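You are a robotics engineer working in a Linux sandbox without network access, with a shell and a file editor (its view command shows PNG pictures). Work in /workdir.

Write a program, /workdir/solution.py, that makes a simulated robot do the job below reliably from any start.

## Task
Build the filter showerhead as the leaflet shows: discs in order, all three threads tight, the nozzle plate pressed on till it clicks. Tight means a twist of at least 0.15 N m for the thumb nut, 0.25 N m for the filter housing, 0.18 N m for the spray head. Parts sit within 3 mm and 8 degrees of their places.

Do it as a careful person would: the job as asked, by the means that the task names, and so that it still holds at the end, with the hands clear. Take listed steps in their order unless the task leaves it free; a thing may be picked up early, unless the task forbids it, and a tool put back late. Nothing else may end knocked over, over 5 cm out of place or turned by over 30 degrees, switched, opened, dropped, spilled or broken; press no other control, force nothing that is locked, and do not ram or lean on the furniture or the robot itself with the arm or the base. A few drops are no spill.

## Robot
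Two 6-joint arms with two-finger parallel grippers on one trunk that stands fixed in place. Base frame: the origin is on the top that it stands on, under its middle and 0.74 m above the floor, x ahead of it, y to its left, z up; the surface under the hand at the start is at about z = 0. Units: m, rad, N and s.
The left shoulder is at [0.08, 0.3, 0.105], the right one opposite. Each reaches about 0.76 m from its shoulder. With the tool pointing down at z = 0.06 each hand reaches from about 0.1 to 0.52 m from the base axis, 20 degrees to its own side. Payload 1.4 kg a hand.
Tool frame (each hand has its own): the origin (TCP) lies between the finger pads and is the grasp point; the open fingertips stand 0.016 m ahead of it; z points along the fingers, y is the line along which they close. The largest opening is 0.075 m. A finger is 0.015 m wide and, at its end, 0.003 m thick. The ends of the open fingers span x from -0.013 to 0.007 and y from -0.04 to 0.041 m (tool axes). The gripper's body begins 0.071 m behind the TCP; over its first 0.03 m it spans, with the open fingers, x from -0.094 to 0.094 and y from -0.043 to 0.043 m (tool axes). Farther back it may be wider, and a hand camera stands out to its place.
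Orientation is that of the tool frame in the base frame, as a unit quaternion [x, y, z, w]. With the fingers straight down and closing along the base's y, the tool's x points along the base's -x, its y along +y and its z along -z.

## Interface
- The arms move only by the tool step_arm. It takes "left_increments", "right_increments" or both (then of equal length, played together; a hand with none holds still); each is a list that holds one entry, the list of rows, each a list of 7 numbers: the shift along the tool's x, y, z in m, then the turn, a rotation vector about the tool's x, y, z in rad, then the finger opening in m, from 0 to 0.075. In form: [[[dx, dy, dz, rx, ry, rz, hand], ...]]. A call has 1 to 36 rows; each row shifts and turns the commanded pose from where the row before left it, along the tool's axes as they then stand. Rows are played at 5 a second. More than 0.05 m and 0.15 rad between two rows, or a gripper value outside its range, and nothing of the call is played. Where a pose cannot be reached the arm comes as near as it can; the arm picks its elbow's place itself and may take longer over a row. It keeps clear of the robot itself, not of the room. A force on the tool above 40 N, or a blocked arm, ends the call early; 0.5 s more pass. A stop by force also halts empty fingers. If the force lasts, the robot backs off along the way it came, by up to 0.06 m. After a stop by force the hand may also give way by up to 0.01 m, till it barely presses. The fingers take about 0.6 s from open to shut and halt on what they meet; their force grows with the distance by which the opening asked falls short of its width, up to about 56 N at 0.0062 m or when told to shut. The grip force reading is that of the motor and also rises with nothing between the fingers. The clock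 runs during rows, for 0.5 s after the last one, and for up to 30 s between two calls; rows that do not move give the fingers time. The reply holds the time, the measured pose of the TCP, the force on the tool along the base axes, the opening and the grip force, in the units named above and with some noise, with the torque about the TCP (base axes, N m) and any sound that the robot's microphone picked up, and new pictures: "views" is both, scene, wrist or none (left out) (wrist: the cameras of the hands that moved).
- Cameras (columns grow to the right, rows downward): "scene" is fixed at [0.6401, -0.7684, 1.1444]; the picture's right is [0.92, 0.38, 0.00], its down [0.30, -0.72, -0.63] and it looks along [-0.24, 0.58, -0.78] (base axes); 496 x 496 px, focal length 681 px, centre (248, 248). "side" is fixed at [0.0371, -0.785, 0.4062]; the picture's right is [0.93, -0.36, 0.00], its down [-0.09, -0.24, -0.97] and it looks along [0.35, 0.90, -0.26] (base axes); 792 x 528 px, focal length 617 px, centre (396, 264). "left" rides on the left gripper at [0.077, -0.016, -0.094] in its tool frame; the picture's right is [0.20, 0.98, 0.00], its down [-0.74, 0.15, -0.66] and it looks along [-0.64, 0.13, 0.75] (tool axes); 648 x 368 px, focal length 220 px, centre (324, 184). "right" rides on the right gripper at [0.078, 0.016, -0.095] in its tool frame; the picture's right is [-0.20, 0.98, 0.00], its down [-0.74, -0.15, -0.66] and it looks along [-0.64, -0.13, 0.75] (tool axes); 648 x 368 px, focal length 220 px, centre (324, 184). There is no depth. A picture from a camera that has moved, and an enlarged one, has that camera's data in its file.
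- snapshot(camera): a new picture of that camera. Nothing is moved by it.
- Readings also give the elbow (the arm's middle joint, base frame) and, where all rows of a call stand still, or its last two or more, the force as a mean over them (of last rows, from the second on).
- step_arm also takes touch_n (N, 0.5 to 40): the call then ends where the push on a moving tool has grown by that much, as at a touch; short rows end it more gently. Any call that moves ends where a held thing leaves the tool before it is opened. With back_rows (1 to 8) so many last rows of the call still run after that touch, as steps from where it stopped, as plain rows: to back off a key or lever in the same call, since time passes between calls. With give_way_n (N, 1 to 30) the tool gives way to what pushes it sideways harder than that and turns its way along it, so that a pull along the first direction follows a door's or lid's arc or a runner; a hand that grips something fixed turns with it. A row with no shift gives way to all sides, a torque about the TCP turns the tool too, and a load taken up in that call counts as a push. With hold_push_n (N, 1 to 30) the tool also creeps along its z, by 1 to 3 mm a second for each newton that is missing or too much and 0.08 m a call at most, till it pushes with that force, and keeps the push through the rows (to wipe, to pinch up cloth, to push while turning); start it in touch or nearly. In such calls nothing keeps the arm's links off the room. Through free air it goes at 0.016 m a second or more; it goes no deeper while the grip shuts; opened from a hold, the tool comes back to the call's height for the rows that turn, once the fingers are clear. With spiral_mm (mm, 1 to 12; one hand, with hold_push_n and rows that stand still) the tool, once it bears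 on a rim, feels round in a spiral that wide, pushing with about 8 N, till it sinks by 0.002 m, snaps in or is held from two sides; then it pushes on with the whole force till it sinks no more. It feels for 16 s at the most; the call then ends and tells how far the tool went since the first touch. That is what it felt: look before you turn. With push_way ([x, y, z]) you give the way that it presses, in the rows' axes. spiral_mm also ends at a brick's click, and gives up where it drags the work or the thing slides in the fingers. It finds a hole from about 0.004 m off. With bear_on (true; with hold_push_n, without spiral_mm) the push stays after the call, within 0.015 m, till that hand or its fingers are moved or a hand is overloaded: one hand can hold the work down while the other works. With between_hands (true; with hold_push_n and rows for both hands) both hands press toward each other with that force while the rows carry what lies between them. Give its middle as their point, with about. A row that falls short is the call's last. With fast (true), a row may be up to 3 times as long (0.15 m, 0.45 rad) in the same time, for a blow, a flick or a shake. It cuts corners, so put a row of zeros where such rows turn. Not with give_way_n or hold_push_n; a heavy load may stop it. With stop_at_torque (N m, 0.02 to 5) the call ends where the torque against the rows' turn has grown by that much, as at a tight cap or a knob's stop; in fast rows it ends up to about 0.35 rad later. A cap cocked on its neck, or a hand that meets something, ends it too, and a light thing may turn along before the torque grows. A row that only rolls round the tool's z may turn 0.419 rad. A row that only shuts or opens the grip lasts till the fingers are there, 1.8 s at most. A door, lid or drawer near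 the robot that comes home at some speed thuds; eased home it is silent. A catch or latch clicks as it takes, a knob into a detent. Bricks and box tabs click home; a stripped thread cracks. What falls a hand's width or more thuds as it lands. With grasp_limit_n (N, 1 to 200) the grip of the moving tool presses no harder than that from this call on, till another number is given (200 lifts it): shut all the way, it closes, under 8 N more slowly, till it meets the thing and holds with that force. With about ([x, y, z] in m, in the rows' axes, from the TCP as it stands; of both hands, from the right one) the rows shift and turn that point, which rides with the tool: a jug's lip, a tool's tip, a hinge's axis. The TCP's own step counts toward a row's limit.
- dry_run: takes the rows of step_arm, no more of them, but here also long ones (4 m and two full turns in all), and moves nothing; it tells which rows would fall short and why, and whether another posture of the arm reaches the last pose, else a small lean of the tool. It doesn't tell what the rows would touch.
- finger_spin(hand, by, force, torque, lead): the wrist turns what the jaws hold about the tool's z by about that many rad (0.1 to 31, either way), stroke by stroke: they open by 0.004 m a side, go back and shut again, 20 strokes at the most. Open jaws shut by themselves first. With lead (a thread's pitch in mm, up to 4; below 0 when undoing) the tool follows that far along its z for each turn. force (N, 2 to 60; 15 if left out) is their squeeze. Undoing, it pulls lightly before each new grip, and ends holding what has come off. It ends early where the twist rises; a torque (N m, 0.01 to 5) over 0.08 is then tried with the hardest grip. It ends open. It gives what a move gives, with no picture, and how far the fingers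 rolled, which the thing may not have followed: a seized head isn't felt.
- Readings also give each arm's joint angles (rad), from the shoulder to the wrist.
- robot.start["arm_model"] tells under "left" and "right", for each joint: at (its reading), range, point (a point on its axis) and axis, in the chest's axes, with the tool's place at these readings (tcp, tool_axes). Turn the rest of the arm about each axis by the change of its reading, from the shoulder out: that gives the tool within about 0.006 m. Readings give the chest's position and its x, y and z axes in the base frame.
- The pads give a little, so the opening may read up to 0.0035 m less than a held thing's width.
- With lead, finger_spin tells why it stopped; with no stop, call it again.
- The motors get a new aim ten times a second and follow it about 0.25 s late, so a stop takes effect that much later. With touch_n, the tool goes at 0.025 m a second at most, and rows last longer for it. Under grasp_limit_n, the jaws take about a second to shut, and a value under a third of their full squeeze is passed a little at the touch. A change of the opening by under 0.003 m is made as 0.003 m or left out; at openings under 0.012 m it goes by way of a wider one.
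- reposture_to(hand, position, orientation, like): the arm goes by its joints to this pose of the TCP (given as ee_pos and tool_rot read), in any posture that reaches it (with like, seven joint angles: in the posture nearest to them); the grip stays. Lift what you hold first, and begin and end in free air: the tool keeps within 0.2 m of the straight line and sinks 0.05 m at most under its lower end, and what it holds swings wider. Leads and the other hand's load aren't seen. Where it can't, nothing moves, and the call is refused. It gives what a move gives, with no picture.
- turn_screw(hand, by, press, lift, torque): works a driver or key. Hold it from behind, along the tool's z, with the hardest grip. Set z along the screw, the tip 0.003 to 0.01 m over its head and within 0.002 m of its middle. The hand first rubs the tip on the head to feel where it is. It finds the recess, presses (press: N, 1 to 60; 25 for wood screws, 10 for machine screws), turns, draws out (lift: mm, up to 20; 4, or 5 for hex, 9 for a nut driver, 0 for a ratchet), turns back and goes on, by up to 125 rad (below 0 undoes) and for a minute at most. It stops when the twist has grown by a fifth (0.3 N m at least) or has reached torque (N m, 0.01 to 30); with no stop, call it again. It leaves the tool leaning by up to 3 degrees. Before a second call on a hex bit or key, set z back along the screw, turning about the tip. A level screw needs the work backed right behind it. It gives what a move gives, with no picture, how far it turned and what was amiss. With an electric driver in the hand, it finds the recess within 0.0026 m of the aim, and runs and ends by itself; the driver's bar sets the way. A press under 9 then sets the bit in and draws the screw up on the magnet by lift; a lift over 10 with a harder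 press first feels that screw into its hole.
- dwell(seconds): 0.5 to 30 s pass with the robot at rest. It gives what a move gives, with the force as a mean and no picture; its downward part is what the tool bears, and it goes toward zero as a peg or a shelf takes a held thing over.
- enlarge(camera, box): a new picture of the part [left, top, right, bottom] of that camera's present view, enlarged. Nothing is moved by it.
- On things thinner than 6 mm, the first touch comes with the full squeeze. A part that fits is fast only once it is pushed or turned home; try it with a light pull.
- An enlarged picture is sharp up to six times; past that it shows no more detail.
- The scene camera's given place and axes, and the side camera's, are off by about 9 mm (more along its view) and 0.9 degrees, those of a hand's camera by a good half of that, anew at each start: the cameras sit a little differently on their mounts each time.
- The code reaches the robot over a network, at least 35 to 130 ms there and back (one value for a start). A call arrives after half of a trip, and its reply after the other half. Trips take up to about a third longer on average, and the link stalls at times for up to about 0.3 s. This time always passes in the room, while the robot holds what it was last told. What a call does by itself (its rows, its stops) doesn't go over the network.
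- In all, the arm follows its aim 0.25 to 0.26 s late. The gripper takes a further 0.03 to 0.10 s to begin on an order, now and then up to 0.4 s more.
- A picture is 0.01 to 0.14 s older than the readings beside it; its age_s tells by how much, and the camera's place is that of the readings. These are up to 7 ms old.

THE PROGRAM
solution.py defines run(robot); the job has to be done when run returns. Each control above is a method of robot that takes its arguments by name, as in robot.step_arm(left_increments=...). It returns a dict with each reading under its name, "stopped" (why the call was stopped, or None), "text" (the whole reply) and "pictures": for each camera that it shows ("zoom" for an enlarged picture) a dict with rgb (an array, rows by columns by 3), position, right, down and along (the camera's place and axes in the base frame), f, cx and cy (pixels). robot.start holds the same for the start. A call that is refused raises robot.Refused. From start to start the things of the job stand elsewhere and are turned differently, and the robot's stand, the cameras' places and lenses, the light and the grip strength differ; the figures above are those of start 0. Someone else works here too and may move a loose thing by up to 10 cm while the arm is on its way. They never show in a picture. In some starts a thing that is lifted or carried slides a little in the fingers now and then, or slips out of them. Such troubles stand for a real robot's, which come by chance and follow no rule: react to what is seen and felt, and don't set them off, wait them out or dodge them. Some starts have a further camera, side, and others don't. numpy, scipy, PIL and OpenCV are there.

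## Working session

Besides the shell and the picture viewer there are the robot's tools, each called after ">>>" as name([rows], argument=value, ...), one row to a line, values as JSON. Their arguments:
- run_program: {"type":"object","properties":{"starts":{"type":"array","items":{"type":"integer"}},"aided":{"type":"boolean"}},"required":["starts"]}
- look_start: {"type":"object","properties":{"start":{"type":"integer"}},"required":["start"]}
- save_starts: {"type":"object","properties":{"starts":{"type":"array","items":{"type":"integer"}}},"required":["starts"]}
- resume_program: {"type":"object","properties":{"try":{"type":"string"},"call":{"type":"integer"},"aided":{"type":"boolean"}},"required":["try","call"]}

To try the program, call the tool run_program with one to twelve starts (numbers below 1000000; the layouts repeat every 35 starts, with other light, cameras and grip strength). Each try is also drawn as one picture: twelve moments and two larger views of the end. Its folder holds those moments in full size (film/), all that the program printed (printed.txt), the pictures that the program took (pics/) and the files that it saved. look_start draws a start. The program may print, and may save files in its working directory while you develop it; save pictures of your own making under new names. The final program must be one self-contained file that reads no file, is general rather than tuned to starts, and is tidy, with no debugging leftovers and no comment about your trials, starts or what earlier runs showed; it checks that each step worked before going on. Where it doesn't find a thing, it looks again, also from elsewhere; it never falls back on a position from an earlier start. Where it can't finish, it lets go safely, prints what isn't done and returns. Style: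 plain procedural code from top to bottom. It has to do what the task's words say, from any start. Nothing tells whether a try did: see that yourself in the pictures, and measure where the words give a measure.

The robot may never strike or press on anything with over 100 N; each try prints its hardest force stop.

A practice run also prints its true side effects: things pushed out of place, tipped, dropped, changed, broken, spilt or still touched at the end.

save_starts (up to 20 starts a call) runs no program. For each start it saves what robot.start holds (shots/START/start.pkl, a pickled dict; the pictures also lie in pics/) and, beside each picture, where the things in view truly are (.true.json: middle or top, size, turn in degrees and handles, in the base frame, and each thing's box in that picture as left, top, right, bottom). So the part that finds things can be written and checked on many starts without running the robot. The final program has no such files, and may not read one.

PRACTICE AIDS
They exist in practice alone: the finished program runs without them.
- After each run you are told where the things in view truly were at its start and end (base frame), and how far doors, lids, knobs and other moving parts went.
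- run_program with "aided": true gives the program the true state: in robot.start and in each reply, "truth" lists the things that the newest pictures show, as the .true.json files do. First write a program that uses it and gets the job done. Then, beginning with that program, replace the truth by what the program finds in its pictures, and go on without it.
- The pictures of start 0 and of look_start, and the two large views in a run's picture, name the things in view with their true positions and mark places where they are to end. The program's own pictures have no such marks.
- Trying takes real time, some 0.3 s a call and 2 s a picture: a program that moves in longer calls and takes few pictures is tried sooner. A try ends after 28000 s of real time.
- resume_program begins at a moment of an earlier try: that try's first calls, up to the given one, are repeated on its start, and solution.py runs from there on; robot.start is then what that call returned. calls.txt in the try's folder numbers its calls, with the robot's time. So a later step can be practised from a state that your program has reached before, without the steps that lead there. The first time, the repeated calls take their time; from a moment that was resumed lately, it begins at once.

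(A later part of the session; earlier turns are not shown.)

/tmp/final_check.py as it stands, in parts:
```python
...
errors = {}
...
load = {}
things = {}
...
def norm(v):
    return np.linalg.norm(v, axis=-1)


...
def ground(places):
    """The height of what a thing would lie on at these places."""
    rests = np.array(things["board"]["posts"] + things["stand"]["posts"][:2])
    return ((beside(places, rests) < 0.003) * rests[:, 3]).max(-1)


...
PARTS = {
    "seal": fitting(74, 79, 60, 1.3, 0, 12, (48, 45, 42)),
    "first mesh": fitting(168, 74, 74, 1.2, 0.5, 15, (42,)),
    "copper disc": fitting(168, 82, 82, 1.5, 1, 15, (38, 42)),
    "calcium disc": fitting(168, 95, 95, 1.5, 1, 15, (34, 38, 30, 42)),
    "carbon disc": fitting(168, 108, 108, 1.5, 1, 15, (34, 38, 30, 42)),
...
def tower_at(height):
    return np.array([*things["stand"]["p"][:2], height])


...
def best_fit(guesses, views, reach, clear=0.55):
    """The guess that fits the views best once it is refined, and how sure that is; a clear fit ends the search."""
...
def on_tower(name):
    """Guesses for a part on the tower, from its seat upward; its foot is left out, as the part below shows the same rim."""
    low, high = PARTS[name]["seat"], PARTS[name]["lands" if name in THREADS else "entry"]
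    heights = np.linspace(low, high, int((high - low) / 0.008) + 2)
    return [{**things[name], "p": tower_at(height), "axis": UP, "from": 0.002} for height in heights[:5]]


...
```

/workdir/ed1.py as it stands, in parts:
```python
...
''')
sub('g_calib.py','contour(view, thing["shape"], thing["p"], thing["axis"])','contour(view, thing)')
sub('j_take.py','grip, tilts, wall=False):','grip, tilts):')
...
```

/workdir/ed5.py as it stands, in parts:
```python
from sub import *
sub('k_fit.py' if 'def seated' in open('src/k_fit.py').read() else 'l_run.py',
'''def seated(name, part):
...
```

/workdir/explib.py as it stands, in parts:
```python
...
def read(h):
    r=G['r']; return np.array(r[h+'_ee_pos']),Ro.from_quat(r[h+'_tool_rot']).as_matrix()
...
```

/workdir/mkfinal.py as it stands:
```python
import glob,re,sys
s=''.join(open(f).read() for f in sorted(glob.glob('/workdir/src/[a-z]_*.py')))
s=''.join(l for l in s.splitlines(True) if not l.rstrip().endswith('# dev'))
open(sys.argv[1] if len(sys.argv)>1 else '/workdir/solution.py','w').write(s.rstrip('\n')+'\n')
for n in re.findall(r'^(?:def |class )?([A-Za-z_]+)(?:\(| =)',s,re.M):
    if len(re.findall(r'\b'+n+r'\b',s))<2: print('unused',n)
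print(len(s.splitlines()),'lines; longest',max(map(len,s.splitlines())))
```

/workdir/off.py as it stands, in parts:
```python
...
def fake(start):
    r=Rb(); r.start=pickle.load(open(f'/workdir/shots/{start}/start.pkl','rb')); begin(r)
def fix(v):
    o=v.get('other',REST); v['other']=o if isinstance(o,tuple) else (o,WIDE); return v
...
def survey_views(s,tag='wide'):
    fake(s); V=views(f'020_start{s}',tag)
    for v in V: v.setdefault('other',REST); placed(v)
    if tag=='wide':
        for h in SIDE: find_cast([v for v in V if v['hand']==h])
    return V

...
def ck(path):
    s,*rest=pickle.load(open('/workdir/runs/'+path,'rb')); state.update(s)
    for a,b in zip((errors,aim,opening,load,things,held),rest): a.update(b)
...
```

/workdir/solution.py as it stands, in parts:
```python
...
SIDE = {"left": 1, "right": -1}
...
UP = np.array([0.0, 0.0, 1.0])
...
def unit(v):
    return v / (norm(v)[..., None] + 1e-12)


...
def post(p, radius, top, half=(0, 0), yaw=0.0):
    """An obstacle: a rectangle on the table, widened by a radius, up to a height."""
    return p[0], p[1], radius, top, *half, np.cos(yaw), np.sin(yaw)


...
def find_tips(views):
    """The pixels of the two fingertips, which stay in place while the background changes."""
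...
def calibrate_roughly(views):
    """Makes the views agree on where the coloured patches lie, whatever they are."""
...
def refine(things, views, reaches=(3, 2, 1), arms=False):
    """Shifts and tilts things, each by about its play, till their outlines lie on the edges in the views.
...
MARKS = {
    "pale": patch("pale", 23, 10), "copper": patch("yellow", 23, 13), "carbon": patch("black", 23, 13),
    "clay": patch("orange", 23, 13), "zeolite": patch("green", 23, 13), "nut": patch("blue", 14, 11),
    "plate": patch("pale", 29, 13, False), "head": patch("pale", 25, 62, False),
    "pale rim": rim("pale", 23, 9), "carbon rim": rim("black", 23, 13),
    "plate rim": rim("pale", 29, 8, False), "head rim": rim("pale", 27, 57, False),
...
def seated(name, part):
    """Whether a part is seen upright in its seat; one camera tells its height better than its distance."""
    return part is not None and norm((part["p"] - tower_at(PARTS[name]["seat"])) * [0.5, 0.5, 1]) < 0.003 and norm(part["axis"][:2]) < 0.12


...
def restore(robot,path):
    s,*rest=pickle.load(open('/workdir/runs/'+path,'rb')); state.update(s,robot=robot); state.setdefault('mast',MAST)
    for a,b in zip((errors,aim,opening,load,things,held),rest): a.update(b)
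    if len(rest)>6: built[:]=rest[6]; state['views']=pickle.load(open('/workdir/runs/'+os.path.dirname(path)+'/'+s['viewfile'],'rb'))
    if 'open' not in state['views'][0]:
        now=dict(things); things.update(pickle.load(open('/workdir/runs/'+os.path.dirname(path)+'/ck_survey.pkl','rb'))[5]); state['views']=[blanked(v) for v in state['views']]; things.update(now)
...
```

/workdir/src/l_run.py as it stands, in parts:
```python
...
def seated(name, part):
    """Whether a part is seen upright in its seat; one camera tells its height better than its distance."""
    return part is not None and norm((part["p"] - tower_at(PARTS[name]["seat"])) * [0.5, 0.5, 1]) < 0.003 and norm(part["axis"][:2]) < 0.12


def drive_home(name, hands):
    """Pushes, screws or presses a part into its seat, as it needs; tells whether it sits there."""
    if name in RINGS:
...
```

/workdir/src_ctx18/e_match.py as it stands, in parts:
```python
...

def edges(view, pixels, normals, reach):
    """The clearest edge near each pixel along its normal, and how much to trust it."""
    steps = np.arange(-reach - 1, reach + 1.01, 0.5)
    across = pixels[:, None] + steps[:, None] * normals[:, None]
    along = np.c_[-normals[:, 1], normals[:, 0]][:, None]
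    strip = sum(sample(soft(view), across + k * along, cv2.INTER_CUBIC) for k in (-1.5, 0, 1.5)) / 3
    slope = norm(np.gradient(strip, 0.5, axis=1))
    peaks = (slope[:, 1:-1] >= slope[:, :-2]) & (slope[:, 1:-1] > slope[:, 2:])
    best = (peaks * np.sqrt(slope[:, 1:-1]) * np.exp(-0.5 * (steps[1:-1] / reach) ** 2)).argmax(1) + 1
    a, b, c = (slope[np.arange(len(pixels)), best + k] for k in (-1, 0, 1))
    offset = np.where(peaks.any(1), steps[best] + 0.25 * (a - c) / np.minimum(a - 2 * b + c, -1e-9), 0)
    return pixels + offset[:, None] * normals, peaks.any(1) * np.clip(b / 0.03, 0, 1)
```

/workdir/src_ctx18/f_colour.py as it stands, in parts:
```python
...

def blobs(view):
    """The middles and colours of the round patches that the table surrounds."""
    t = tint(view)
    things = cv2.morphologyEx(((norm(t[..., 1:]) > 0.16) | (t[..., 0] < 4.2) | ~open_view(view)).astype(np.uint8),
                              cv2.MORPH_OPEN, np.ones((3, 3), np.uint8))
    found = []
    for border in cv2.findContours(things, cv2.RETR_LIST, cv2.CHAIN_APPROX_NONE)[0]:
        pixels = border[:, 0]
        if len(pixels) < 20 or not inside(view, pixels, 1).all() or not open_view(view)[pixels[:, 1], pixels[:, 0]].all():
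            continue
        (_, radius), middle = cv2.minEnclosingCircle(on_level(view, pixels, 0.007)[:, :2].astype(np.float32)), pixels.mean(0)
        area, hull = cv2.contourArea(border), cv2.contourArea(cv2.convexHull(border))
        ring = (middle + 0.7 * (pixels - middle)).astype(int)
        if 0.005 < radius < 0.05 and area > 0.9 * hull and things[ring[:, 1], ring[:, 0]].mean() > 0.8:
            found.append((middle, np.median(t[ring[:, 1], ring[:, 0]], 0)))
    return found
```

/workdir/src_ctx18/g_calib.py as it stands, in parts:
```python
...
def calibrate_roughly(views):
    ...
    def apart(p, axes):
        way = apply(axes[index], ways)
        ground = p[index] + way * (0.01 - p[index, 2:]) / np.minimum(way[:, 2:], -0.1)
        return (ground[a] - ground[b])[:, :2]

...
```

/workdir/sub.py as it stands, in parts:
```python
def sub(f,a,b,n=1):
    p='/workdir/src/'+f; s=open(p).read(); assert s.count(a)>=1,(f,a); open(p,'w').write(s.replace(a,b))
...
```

View /workdir/m.png

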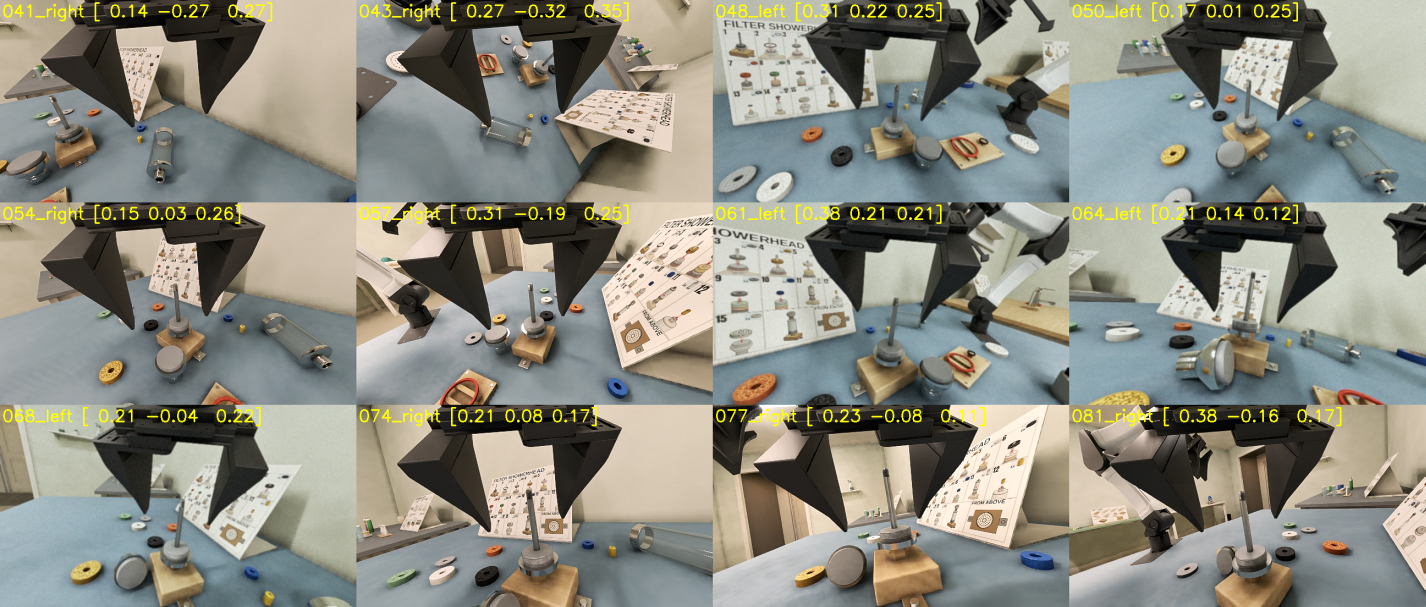

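```bash
cd /workdir && cat > st_fling.py <<'EOF'
import glob,re,sys,numpy as np
out=[]
for f in sorted(glob.glob('runs/*/log.txt')):
    n=int(f.split('/')[1][:3])
    if n<70: continue
    L=open(f).read().splitlines(); name=None
    vec=lambda l,k:np.array([float(x) for x in re.findall(r'\[([^\]]*)\]',l)[k].split()])
    for i,l in enumerate(L):
        m=re.match(r'  look \d+ ([a-z ]+) ',l)
        if m: name=m.group(1)
        if l.startswith('  take'): tk=l
        if l.startswith('  grip'): call=int(l.split()[1][1:]); g=l.split()[-1]
        if 'left the tool' in l:
            nx=[x for x in L[i:] if x.startswith(('  take','== check'))]
            if nx and nx[0].startswith('  take'):
                d=vec(nx[0],1)-vec(tk,1); t,h=vec(tk,0)
                c,s=np.cos(np.radians(h)),np.sin(np.radians(h))
                out.append((name,f[5:18],'g',g,'when',int(l.split()[1])-call,l.split()[5],'tilt',t,'dist',round(np.hypot(*d[:2])),'along',round(d[0]*c+d[1]*s),'across',round(d[1]*c-d[0]*s)))
            else: out.append((name,f[5:18],'g',g,'when',int(l.split()[1])-call,l.split()[5],'LOST'))
for o in sorted(out): 
    if o[0]!='washer': print(*o)
EOF
python st_fling.py; for d in 5 6 7 9 11 12 13 14; do grep -h '"spray head": fitting\|"housing": fitting' src_ctx$d/*.py; done
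```

```text
calcium disc 083_start1018 g 17.2 when 1 7 tilt 34.0 dist 1 along -1 across 1
calcium disc 084_start1052 g 17.3 when 1 5 tilt 34.0 dist 4 along -3 across 2
calcium disc 084_start1052 g 18.1 when 1 6 tilt 34.0 dist 4 along 0 across -4
carbon disc 072_start48/l g 14.0 when 2 7 tilt 20.0 dist 85 along 3 across -85
clay disc 081_start1038 g 10.4 when 1 7 tilt 34.0 dist 1 along -1 across 0
clay disc 082_start1022 g 9.8 when 1 7 tilt 34.0 dist 1 along 0 across -1
clay disc 084_start1052 g 17.1 when 1 7 tilt 20.0 dist 0 along 0 across 0
clay disc 097_start1162 g 11.5 when 2 1 tilt 34.0 dist 44 along -44 across 3
copper disc 080_start32/l g 14.3 when 1 5 tilt 38.0 dist 4 along 1 across -4
copper disc 080_start32/l g 14.9 when 1 6 tilt 38.0 dist 2 along 2 across 2
copper disc 082_start1026 g 14.2 when 2 11 tilt 38.0 dist 308 along 215 across -221
copper disc 107_start1250 g 14.2 when 2 10 tilt 42.0 dist 246 along -180 across -168
flow limiter 081_start1035 g 8.9 when 2 10 tilt 42.0 dist 216 along -104 across -190
housing 072_start55/l g 28.6 when 1 5 tilt 66.0 dist 10 along -2 across 10
housing 078_start17/l g 57.3 when 1 7 tilt -60.0 dist 16 along 6 across -15
housing 078_start29/l g 53.8 when 2 15 tilt 130.0 dist 287 along 180 across -223
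housing 082_start1022 g 53.9 when 1 5 tilt 66.0 dist 9 along 9 across 0
housing 082_start1022 g 53.9 when 1 6 tilt 130.0 dist 8 along -3 across 7
housing 084_start1052 g 60.0 when 2 10 tilt 66.0 dist 287 along 284 across 43
housing 084_start1055 g 58.0 when 1 7 tilt 110.0 dist 85 along 80 across -29
housing 089_start1102 g 57.7 when 1 6 tilt -60.0 dist 5 along 3 across -4
housing 094_start1149 g 53.5 when 2 5 tilt 90.0 dist 290 along -129 across -260
housing 094_start1150 g 51.7 when 2 13 tilt 66.0 dist 477 along -101 across -466
nozzle plate 080_start32/l g 14.7 when 2 12 tilt 30.0 dist 375 along 127 across 353
nozzle plate 082_start1024 g 15.2 when 2 27 tilt 44.0 dist 463 along -23 across 462
seal 077_start48/l g 12.3 when 1 7 LOST
seal 078_start14/l g 12.3 when 220 11 LOST
seal 080_start27/l g 12.5 when 1 7 tilt 48.0 dist 4 along 2 across 3
spray head 072_start55/l g 27.8 when 1 7 LOST
spray head 078_start22/l g 53.0 when 2 10 LOST
spray head 081_start1037 g 53.1 when 2 18 tilt 50.0 dist 98 along 47 across 86
spray head 106_start1205 g 51.1 when 1 7 tilt 50.0 dist 143 along -60 across -129
spray head 107_start1245 g 59.2 when 1 7 tilt 50.0 dist 98 along 82 across 54
spray head 107_start1245 g 59.4 when 2 7 tilt 227.0 dist 148 along -14 across -147
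spray head 108_start1288 g 54.6 when 2 7 tilt 50.0 dist 389 along -207 across -329
spray head 108_start1288 g 55.3 when 2 4 LOST
thumb nut 081_start1035 g 27.6 when 1 7 tilt 30.0 dist 18 along 18 across 0
thumb nut 081_start1038 g 29.4 when 2 25 tilt 38.0 dist 37 along 0 across 37
thumb nut 107_start1245 g 27.2 when 2 23 tilt 30.0 dist 440 along 76 across -434
thumb nut 108_start1286 g 25.5 when 1 5 tilt 38.0 dist 4 along -3 across -3
zeolite disc 081_start1035 g 13.5 when 2 10 tilt 34.0 dist 224 along 9 across -224
zeolite disc 081_start1035 g 13.7 when 2 5 tilt 34.0 dist 16 along 0 across -16
    "housing": fitting(65.2, 168, 70, 10, 30, (60, 66, 72, 78, 84, 90)),
    "spray head": fitting(183, 205, 39, 4, 30, (50, 55, 45, 60, 40)),
    "housing": fitting(155, 70.7, 65.2, 70, 10, 30, (60, 66, 72, 78, 84, 90)),
    "spray head": fitting(201, 188, 183, 39, 4, 30, (50, 55, 45, 60, 40)),
    "housing": fitting(155, 70.7, 65.2, 70, 10, 30, (60, 66, 72, 78, 84, 90)),
    "spray head": fitting(201, 188, 183, 39, 4, 30, (50, 55, 45, 60, 40)),
    "housing": fitting(155, 70.7, 65.2, 70, 10, 30, (60, 66, 72, 78, 84, 90)),
    "spray head": fitting(201, 188, 183, 39, 4, 30, (50, 55, 45, 60, 40)),
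    "housing": fitting(155, 70.7, 65.2, 70, 10, 30, (60, 66, 72, 78, 84, 90)),
    "spray head": fitting(201, 188, 183, 39, 4, 30, (50, 55, 45, 60, 40)),
    "housing": fitting(155, 70.7, 65.2, 70, 10, 30, (60, 66, 72, 78, 84, 90)),
    "spray head": fitting(201, 188, 183, 39, 4, 30, (50, 55, 45, 60, 40)),
    "housing": fitting(155, 70.7, 65.2, 70, 10, 200, (60, 66, 72, 78, 84, 90)),
    "spray head": fitting(201, 188, 183, 39, 4, 200, (50, 55, 45, 60, 40)),
    "housing": fitting(155, 70.7, 65.2, 70, 10, 200, (60, 66, 72, 78, 84, 90)),
    "spray head": fitting(201, 188, 183, 39, 4, 200, (50, 55, 45, 60, 40)),
```

```bash
cd /workdir && cat > t_hs.py <<'EOF'
from off import *
import re
fake(0); R=[]
for f in sorted(glob.glob('runs/*/log.txt')):
    run=f.split('/')[1]
    if int(run[:3])<89 or not os.path.exists(f'runs/{run}/ck_survey.pkl'): continue
    L=open(f).read().splitlines(); after=False
    for l in L:
        if l.startswith('  stroke'): after=True
        if l.startswith(('== check','  take')): after=False
        if after and l.startswith('  tower'):
            v=fix(pickle.load(open(f'runs/{run}/views/{int(l.split()[1]):04d}_tower.pkl','rb'))); name=v['objs'][1]['name']
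            if name!=sys.argv[1]: continue
            ck(run+'/ck_survey.pkl'); things['stand']=v['tower']; errors.update(v['errors']); out=[]
            for play in ((0.003,0.003,0.1),(0.001,0.003,0.02),(0.0005,0.003,0.005)):
                part,sure=best_fit([dict(g,play=play) for g in on_tower(name)],[v],6)
                out+=[sure,norm((part['p']-tower_at(0))[:2])*1000,(part['p'][2]-PARTS[name]['seat'])*1000,np.degrees(norm(part['axis'][:2]))]
            R.append(out)
            if abs(np.array(out)[2::4]).max()>1.4 or min(out[::4])<0.47: print(run,np.round(out,2))
R=np.array(R); print(len(R)); print(np.percentile(R,[0,10,50,90,100],axis=0).round(2))
EOF
(timeout 500 python t_hs.py housing > a.txt 2>&1 & timeout 500 python t_hs.py "spray head" > b.txt 2>&1; wait); cat a.txt b.txt
```

```text
089_start1097 [ 0.6   0.62  0.38  1.94  0.53  0.24 -0.27  0.87  0.42  0.2   0.16  0.03]
089_start1117 [ 0.59  0.64 -0.31  1.12  0.55  0.32 -0.1   0.67  0.43  0.33  0.15  0.05]
106_start1201 [ 0.63  0.05 -0.5   0.71  0.62  0.13 -0.44  0.62  0.44  0.06 -0.26  0.07]
106_start1206 [ 0.53  2.45  2.97  2.13  0.38  0.31  2.04  0.62  0.41  0.24 -0.54  0.06]
106_start1206 [0.49 3.12 1.86 3.82 0.35 0.18 0.32 0.35 0.41 0.35 0.06 0.06]
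106_start1206 [0.51 2.56 1.8  3.46 0.39 0.34 2.14 0.56 0.35 0.11 0.29 0.02]
106_start1206 [ 0.48  2.42  1.72  3.55  0.36  0.4   2.22  0.61  0.38  0.07 -0.35  0.05]
106_start1206 [ 0.53  2.42  1.75  3.61  0.35  0.26  0.42  0.32  0.4   0.1  -0.39  0.04]
107_start1245 [ 0.67  1.87 -0.27  1.39  0.55  0.17  2.01  0.36  0.53  0.07  1.91  0.04]
108_start1286 [0.61 1.55 3.19 2.81 0.52 0.37 2.09 0.8  0.4  0.33 1.78 0.08]
108_start1286 [ 0.61  0.98  3.22  2.99  0.66  0.28 -0.44  0.47  0.51  0.29 -0.46  0.11]
108_start1286 [ 0.6   0.47 -0.37  0.58  0.61  0.12 -0.51  0.44  0.42  0.11  1.76  0.06]
108_start1288 [ 0.6   1.33 -0.16  1.28  0.54  0.42 -0.7   0.54  0.47  0.41 -0.84  0.1 ]
108_start1293 [ 0.56  1.62  2.47  1.55  0.45  0.29 -0.26  0.6   0.38  0.1  -0.17  0.05]
41
[[ 0.48  0.05 -0.65  0.1   0.35  0.05 -0.73  0.05  0.35  0.02 -0.84  0.01]
 [ 0.53  0.43 -0.38  0.31  0.39  0.13 -0.49  0.17  0.4   0.05 -0.54  0.02]
 [ 0.59  1.15  0.11  1.12  0.58  0.24 -0.12  0.47  0.53  0.13 -0.15  0.05]
 [ 0.67  2.42  1.86  2.99  0.66  0.43  2.01  0.75  0.67  0.35  0.24  0.07]
 [ 0.72  3.12  3.22  3.82  0.7   0.67  2.22  0.91  0.7   0.43  1.91  0.11]]
089_start1097 [0.58 2.11 0.26 2.42 0.49 0.26 0.81 0.22 0.45 0.07 0.83 0.03]
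089_start1102 [0.5  0.63 1.17 0.69 0.48 0.39 1.17 0.37 0.4  0.19 1.18 0.06]
089_start1117 [0.58 0.14 0.79 1.39 0.56 0.16 0.91 0.59 0.44 0.37 0.95 0.12]
106_start1199 [0.68 0.56 1.33 1.28 0.64 0.12 1.52 0.17 0.62 0.04 1.54 0.04]
106_start1203 [0.57 0.84 1.81 1.63 0.55 0.24 2.08 0.28 0.53 0.26 2.08 0.09]
106_start1206 [0.55 1.23 0.97 0.29 0.54 0.27 0.73 0.2  0.46 0.22 0.97 0.03]
107_start1250 [0.61 0.86 1.62 1.84 0.53 0.67 1.65 0.96 0.67 0.52 0.63 0.  ]
108_start1286 [0.62 0.95 2.49 1.68 0.56 0.26 2.22 0.52 0.6  0.06 1.29 0.07]
108_start1287 [0.64 2.11 1.26 2.1  0.52 0.24 1.7  0.37 0.54 0.15 1.17 0.04]
30
[[ 0.5   0.14 -0.63  0.21  0.48  0.04 -0.52  0.07  0.4   0.03 -0.58  0.  ]
 [ 0.55  0.43  0.16  0.55  0.52  0.11  0.44  0.12  0.46  0.06  0.26  0.02]
 [ 0.63  0.84  0.79  1.28  0.59  0.27  0.93  0.26  0.59  0.22  0.84  0.06]
 [ 0.73  1.97  1.36  1.97  0.71  0.52  1.66  0.56  0.67  0.46  1.27  0.11]
 [ 0.78  2.11  2.49  2.45  0.75  0.83  2.22  0.96  0.73  0.69  2.08  0.12]]
```

```bash
cd /workdir && cat > ed7.py <<'EOF'
from sub import *
sub('l_run.py','''    """Whether a part is seen upright in its seat; one camera tells its height better than its distance."""
    return part is not None and norm((part["p"] - tower_at(PARTS[name]["seat"])) * [0.5, 0.5, 1]) < 0.003 and norm(part["axis"][:2]) < 0.12
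''','''    """Whether a part is seen upright in its seat; one camera tells its height better than its distance."""
    if part is None:
        return False
    off = (part["p"] - tower_at(PARTS[name]["seat"])) * [0.5, 0.5, 1]
    return norm(off) < (0.004 if name == "housing" else 0.003) and norm(part["axis"][:2]) < 0.12
''')
s=open('src/e_match.py').read(); i=s.index('def edges(')
open('src/e_match.py','w').write(s[:i]+s[i:].replace('steps','offsets'))
s=open('src/f_colour.py').read(); i=s.index('def blobs(')
open('src/f_colour.py','w').write(s[:i]+s[i:].replace('things','filled'))
sub('g_calib.py','''        ground = p[index]''','''        places = p[index]''')
sub('g_calib.py','(ground[a] - ground[b])','(places[a] - places[b])')
EOF
python ed7.py && python mkfinal.py /tmp/f0.py && awk 'length>140{print FILENAME":"FNR": "length": "$0}' /tmp/f0.py | cut -d: -f2- ; awk 'length>130' /tmp/f0.py | wc -l; python -m black --version; python -m pyflakes --version
```

```text
2212 lines; longest 197
336: 197:         balls += [(0.002, s * (gap / 2 + out), z, radius) for out, z, radius in ((0.003, 0.002, 0.006), (0.006, -0.014, 0.008), (0.013, -0.036, 0.01), (0.019, -0.05, 0.011), (0.01, -0.064, 0.011))]
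586: 141:         own = np.column_stack(arm_balls(hand, view["q"], view["gap"]))[np.r_[:10, 10 + np.flatnonzero(hand_balls(hand, WIDE)[:, 2] > -0.09)]]
600: 142:     points, ways = np.array(outline(shape, eye, max(2.5 * norm(eye) / view["f"], 0.0006))) @ axes.T @ (np.eye(3) - np.outer(unit(dent), dent))
647: 148:             total = total + sample(np.pad(scores, 1).astype(np.float32), 16 + 15 * (project(view, middle + moves) - project(view, middle)) / pixels)
727: 142:         odds = {name: np.exp(-0.5 * (((t - np.float32(mean)) / np.float32(spread)) ** 2).sum(-1)) for name, (mean, spread) in COLOURS.items()}
873: 168:                     found.append(np.c_[np.tile([k, i, view["f"], max(0.5, pixels / 4)], (len(points), 1)), points @ turns[k], normals, edge - view["c"], weight, trust])
1051: 145:         "carbon disc": (-0.85, 0.18, 0.11), "calcium disc": (0.48, 0.14, 0.1), "first mesh": (0.22, 0.15, 0.1), "second mesh": (0.22, 0.15, 0.1)}
1073: 174:         posts = [post(p + turn(2, yaw) @ [0, y, 0], 0, top, (0.215, 0.1 - top / 3), yaw) for y, top in ((0.012, 0.04), (0.02, 0.1), (0.03, 0.16), (0.04, 0.22), (0.05, 0.28))]
1078: 142:         posts = [post(p, 0, 0.031, (0.051, 0.041), yaw), post(p, 0, 0.006, (0.071, 0.012), yaw), post(p, 0.031, 0.075), post(p, 0.005, 0.168)]
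1092: 141:     for pose, like in [each for marks in (kind, f"{kind} rim") if marks in MARKS for each in candidates(marks, views, middle, reach, posts)]:
1467: 142:     guesses += [dict(guesses[0], p=thing["p"] + farther * unit(thing["p"] - view["p"]), axis=UP if thing["axis"][2] > 0.97 else thing["axis"])
1498: 151:     load[hand] = [(*(held["p"] + along * held["axis"]), radius) for along in np.linspace(min(radius, height / 2), max(height - radius, height / 2), 3)]
1646: 150:     posts = np.vstack([obstacles(name, *["board", "stand", *RINGS] * int(height < 0.03)), [post(foot(hand) * [0.3, 1, 1], 0.12, 1) for hand in SIDE]])
1680: 144:     leans = {"housing": [90, 0, 50, 70, 110, 130], "flow limiter": [0, 90], "spray head": [0, 73, 180, 150, 110]}.get(name, [0, 15, 32, 55, 88])
1793: 143:         part, sure = best_fit([dict(guess, play=(reach / 2000, reach / 2000, 0.1)) for guess in guesses], [view], reach) if view else (None, 0)
61
python3.13: No module named black
python3.13: No module named pyflakes
```

```bash
cd /workdir && cat > ed8.py <<'EOF'
import glob
def wrap(before,after,indent):
    hits=0
    for f in glob.glob('/workdir/src/[a-z]_*.py'):
        s=open(f).read(); n=s.count(before+' '+after)
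        if n: open(f,'w').write(s.replace(before+' '+after,before+'\n'+' '*indent+after)); hits+=n
    assert hits==1,(before,after,hits)
wrap('z, radius) for out, z, radius','in ((0.003, 0.002, 0.006)',18)
wrap('(0.013, -0.036, 0.01),','(0.019, -0.05, 0.011)',22)
wrap('np.pad(scores, 1).astype(np.float32),','16 + 15 *',35)
wrap('np.float32(spread)) ** 2).sum(-1))','for name, (mean',16)
wrap('(len(points), 1)),','points @ turns[k]',39)
wrap('"calcium disc": (0.48, 0.14, 0.1),','"first mesh"',8)
wrap('(0.215, 0.1 - top / 3), yaw)','for y, top',17)
wrap('post(p, 0, 0.006, (0.071, 0.012), yaw),','post(p, 0.031',17)
wrap('if marks in MARKS','for each in candidates',23)
wrap('farther * unit(thing["p"] - view["p"]),','axis=UP',21)
wrap('held["axis"]), radius)','for along in',18)
wrap('int(height < 0.03)),','[post(foot',23)
wrap('"flow limiter": [0, 90],','"spray head"',13)
wrap('0.1)) for guess in guesses],','[view], reach)',30)
EOF
python ed8.py && python mkfinal.py /tmp/f1.py && python - <<'EOF'
import ast
print('same tree:',ast.dump(ast.parse(open('/tmp/f0.py').read()))==ast.dump(ast.parse(open('/tmp/f1.py').read())))
EOF
python mkfinal.py && python - <<'EOF'
import ast,builtins,symtable
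src=open('/workdir/solution.py').read()
top=symtable.symtable(src,'s','exec'); known={s.get_name() for s in top.get_symbols() if s.is_assigned() or s.is_imported()}|set(dir(builtins))
def walk(t):
    for s in t.get_symbols():
        if s.is_global() and s.is_referenced() and s.get_name() not in known: print('undefined',s.get_name(),'in',t.get_name())
        if t.get_type()=='function' and s.is_local() and not s.is_referenced() and not s.get_name().startswith(('_','.')) and not any(s.get_name() in c.get_identifiers() for c in t.get_children()): print('unused local',s.get_name(),'in',t.get_name())
    for c in t.get_children(): walk(c)
walk(top)
EOF
grep -n "open(\|pickle\|# dev\|say(\|trace(\|truth" solution.py; python -c "import solution"; awk 'length>142' solution.py | wc -l; cp solution.py final_v1.py
```

```text
2226 lines; longest 142
same tree: True
2226 lines; longest 142
unused local frames in jacobian
unused local hand in hand_balls
unused local gap in hand_balls
unused local s in hand_balls
unused local z in hand_balls
unused local out in hand_balls
unused local radius in hand_balls
unused local knee in arm_balls
unused local ignored in obstacles
unused local out in outline
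unused local grid in blanked
unused local total in painted
unused local seen in painted
unused local gap in tip_corners
unused local ys in dots
unused local z in dots
unused local middle in sightings
unused local reach in sightings
unused local views in spot_together
unused local posts in spot_together
unused local points in contrast
unused local back in note_wall
unused local swing in look_over
unused local tilts in uses_at_tower
unused local leans in lying_at
unused local spins in lying_at
unused local wish in tips_over
0
```

```bash
cd /workdir && cat > t_fin.py <<'EOF'
from off import *
fake(0); restore(None,'108_start1294/ck_survey.pkl')
V=survey_views(0); 
for h in SIDE: find_tips([v for v in V if v['hand']==h])
print(len(blobs(V[0]))); calibrate_roughly(V); print('ok',errors['left'][:3])
things['stand']=dict(things['stand']); print(seated('housing',dict(p=tower_at(0.0684),axis=UP)),seated('housing',dict(p=tower_at(0.0707),axis=UP)),seated('thumb nut',None))
v=fix(pickle.load(open(sorted(glob.glob('runs/108_start1294/views/*_look.pkl'))[3],'rb'))); print(refine([dict(v['objs'][0])],[v]),v['text'])
EOF
python t_fin.py; cmp solution.py final_v1.py
```

```text
8
ok [-0.0088 -0.0041  0.0151]
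True False False
[0.8707] first mesh 0.85 [ 0.5 -0.4 -0.2] [0. 0. 1.]
```

```bash
cd /workdir && cmp solution.py final_v1.py && wc -l solution.py && ls runs | tail -5 && sed -n 1,80p solution.py
```

```text
2226 solution.py
108_start1287
108_start1288
108_start1291
108_start1293
108_start1294
"""Builds the filter showerhead.

The hands' cameras find the parts and show how the soft arms really stand. Each part is then picked up, measured in the
fingers over the tower (the stand with all that is built on it), lowered, pushed, screwed or pressed home, and checked
before the next one is taken. A part that is moved or slips away is looked for and fetched again.
"""

from functools import partial

import cv2
import numpy as np
from scipy.optimize import least_squares, linear_sum_assignment
from scipy.spatial.distance import cdist
from scipy.spatial.transform import Rotation

SIDE = {"left": 1, "right": -1}
OTHER = {"left": "right", "right": "left"}
UP = np.array([0.0, 0.0, 1.0])
TABLE = np.array([0.35, 0.05, 0.0])
WIDE = 0.075

# The six joints of an arm: their ranges, their stiffness, the lag that friction gives them, and a raised resting posture.
LOW = np.array([-2.1, -0.9, 0.42, -1.536, -1.536, -2.059])
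HIGH = np.array([2.1, 2.059, 3.054, 1.536, 1.536, 2.059])
STIFF = np.array([80, 80, 80, 10, 10, 10])
LAG = np.array([0.004, 0.012, 0.012, 0.011, 0.006, 0.006])
REST = np.array([0.0, -0.55, 1.75, 1.3, 0.0, 0.0])
AXES = (2, 1, 1, 1, 0, 2)
LINKS = np.array([[0.02, 0, 0], [0, 0, 0.264], [-0.06, 0, 0.245], [0, 0, 0.074], [0, 0, 0], [0.044, 0, 0.1663]])

# Balls (x, y, z, radius) around the robot's mast and around the plates on which its arms stand.
MAST = np.array([(0, 0, 0.01, 0.05), (0, 0, 0.033, 0.05)] + [(-0.3 * max(z - 0.1, 0), 0, z, 0.04) for z in np.arange(0.06, 0.7, 0.04)])
PLATES = np.array([(0.07, side * (0.3 + y), 0.02, 0.046) for side in (1, -1) for y in (-0.08, -0.04, 0.04, 0.08)])

# What makes an arm differ from its readings: joint zeros, joint sag per N m, shift and turn of its foot,
# shift and turn of its camera. The usual value and the spread of each.
ZERO, SAG, FOOT, LEAN, MOUNT, SKEW = slice(0, 6), slice(6, 12), slice(12, 15), slice(15, 18), slice(18, 21), slice(21, 24)
USUAL = np.r_[np.zeros(6), 0, 0.001, 0.002, 0.008, 0.027, 0, 0, 0, 0.008, 0, -0.008, 0, np.zeros(6)]
SPREAD = np.r_[0.015, 0.02, 0.02, 0.06, 0.035, 0.035, 1e-6, 0.0005, 0.001, 0.003, 0.008, 1e-6,
               [0.015] * 3, [0.009] * 3, [0.007] * 3, [0.008] * 3]

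state = {}
errors = {}
aim = {}
opening = {}
load = {}
things = {}
held = {}
built = []
tried = []


class Trouble(Exception):
    """A step that did not work."""


class Missing(Trouble):
    """A part that was looked for everywhere in vain."""


# ---------------------------------------------------------------- geometry

def norm(v):
    return np.linalg.norm(v, axis=-1)


def unit(v):
    return v / (norm(v)[..., None] + 1e-12)


def steps(start, end, size):
    return np.linspace(start, end, int(abs(end - start) / size) + 2)[1:]


def rot(vector):
    return Rotation.from_rotvec(vector).as_matrix()


def rotvec(matrix):
    return Rotation.from_matrix(matrix).as_rotvec()
```

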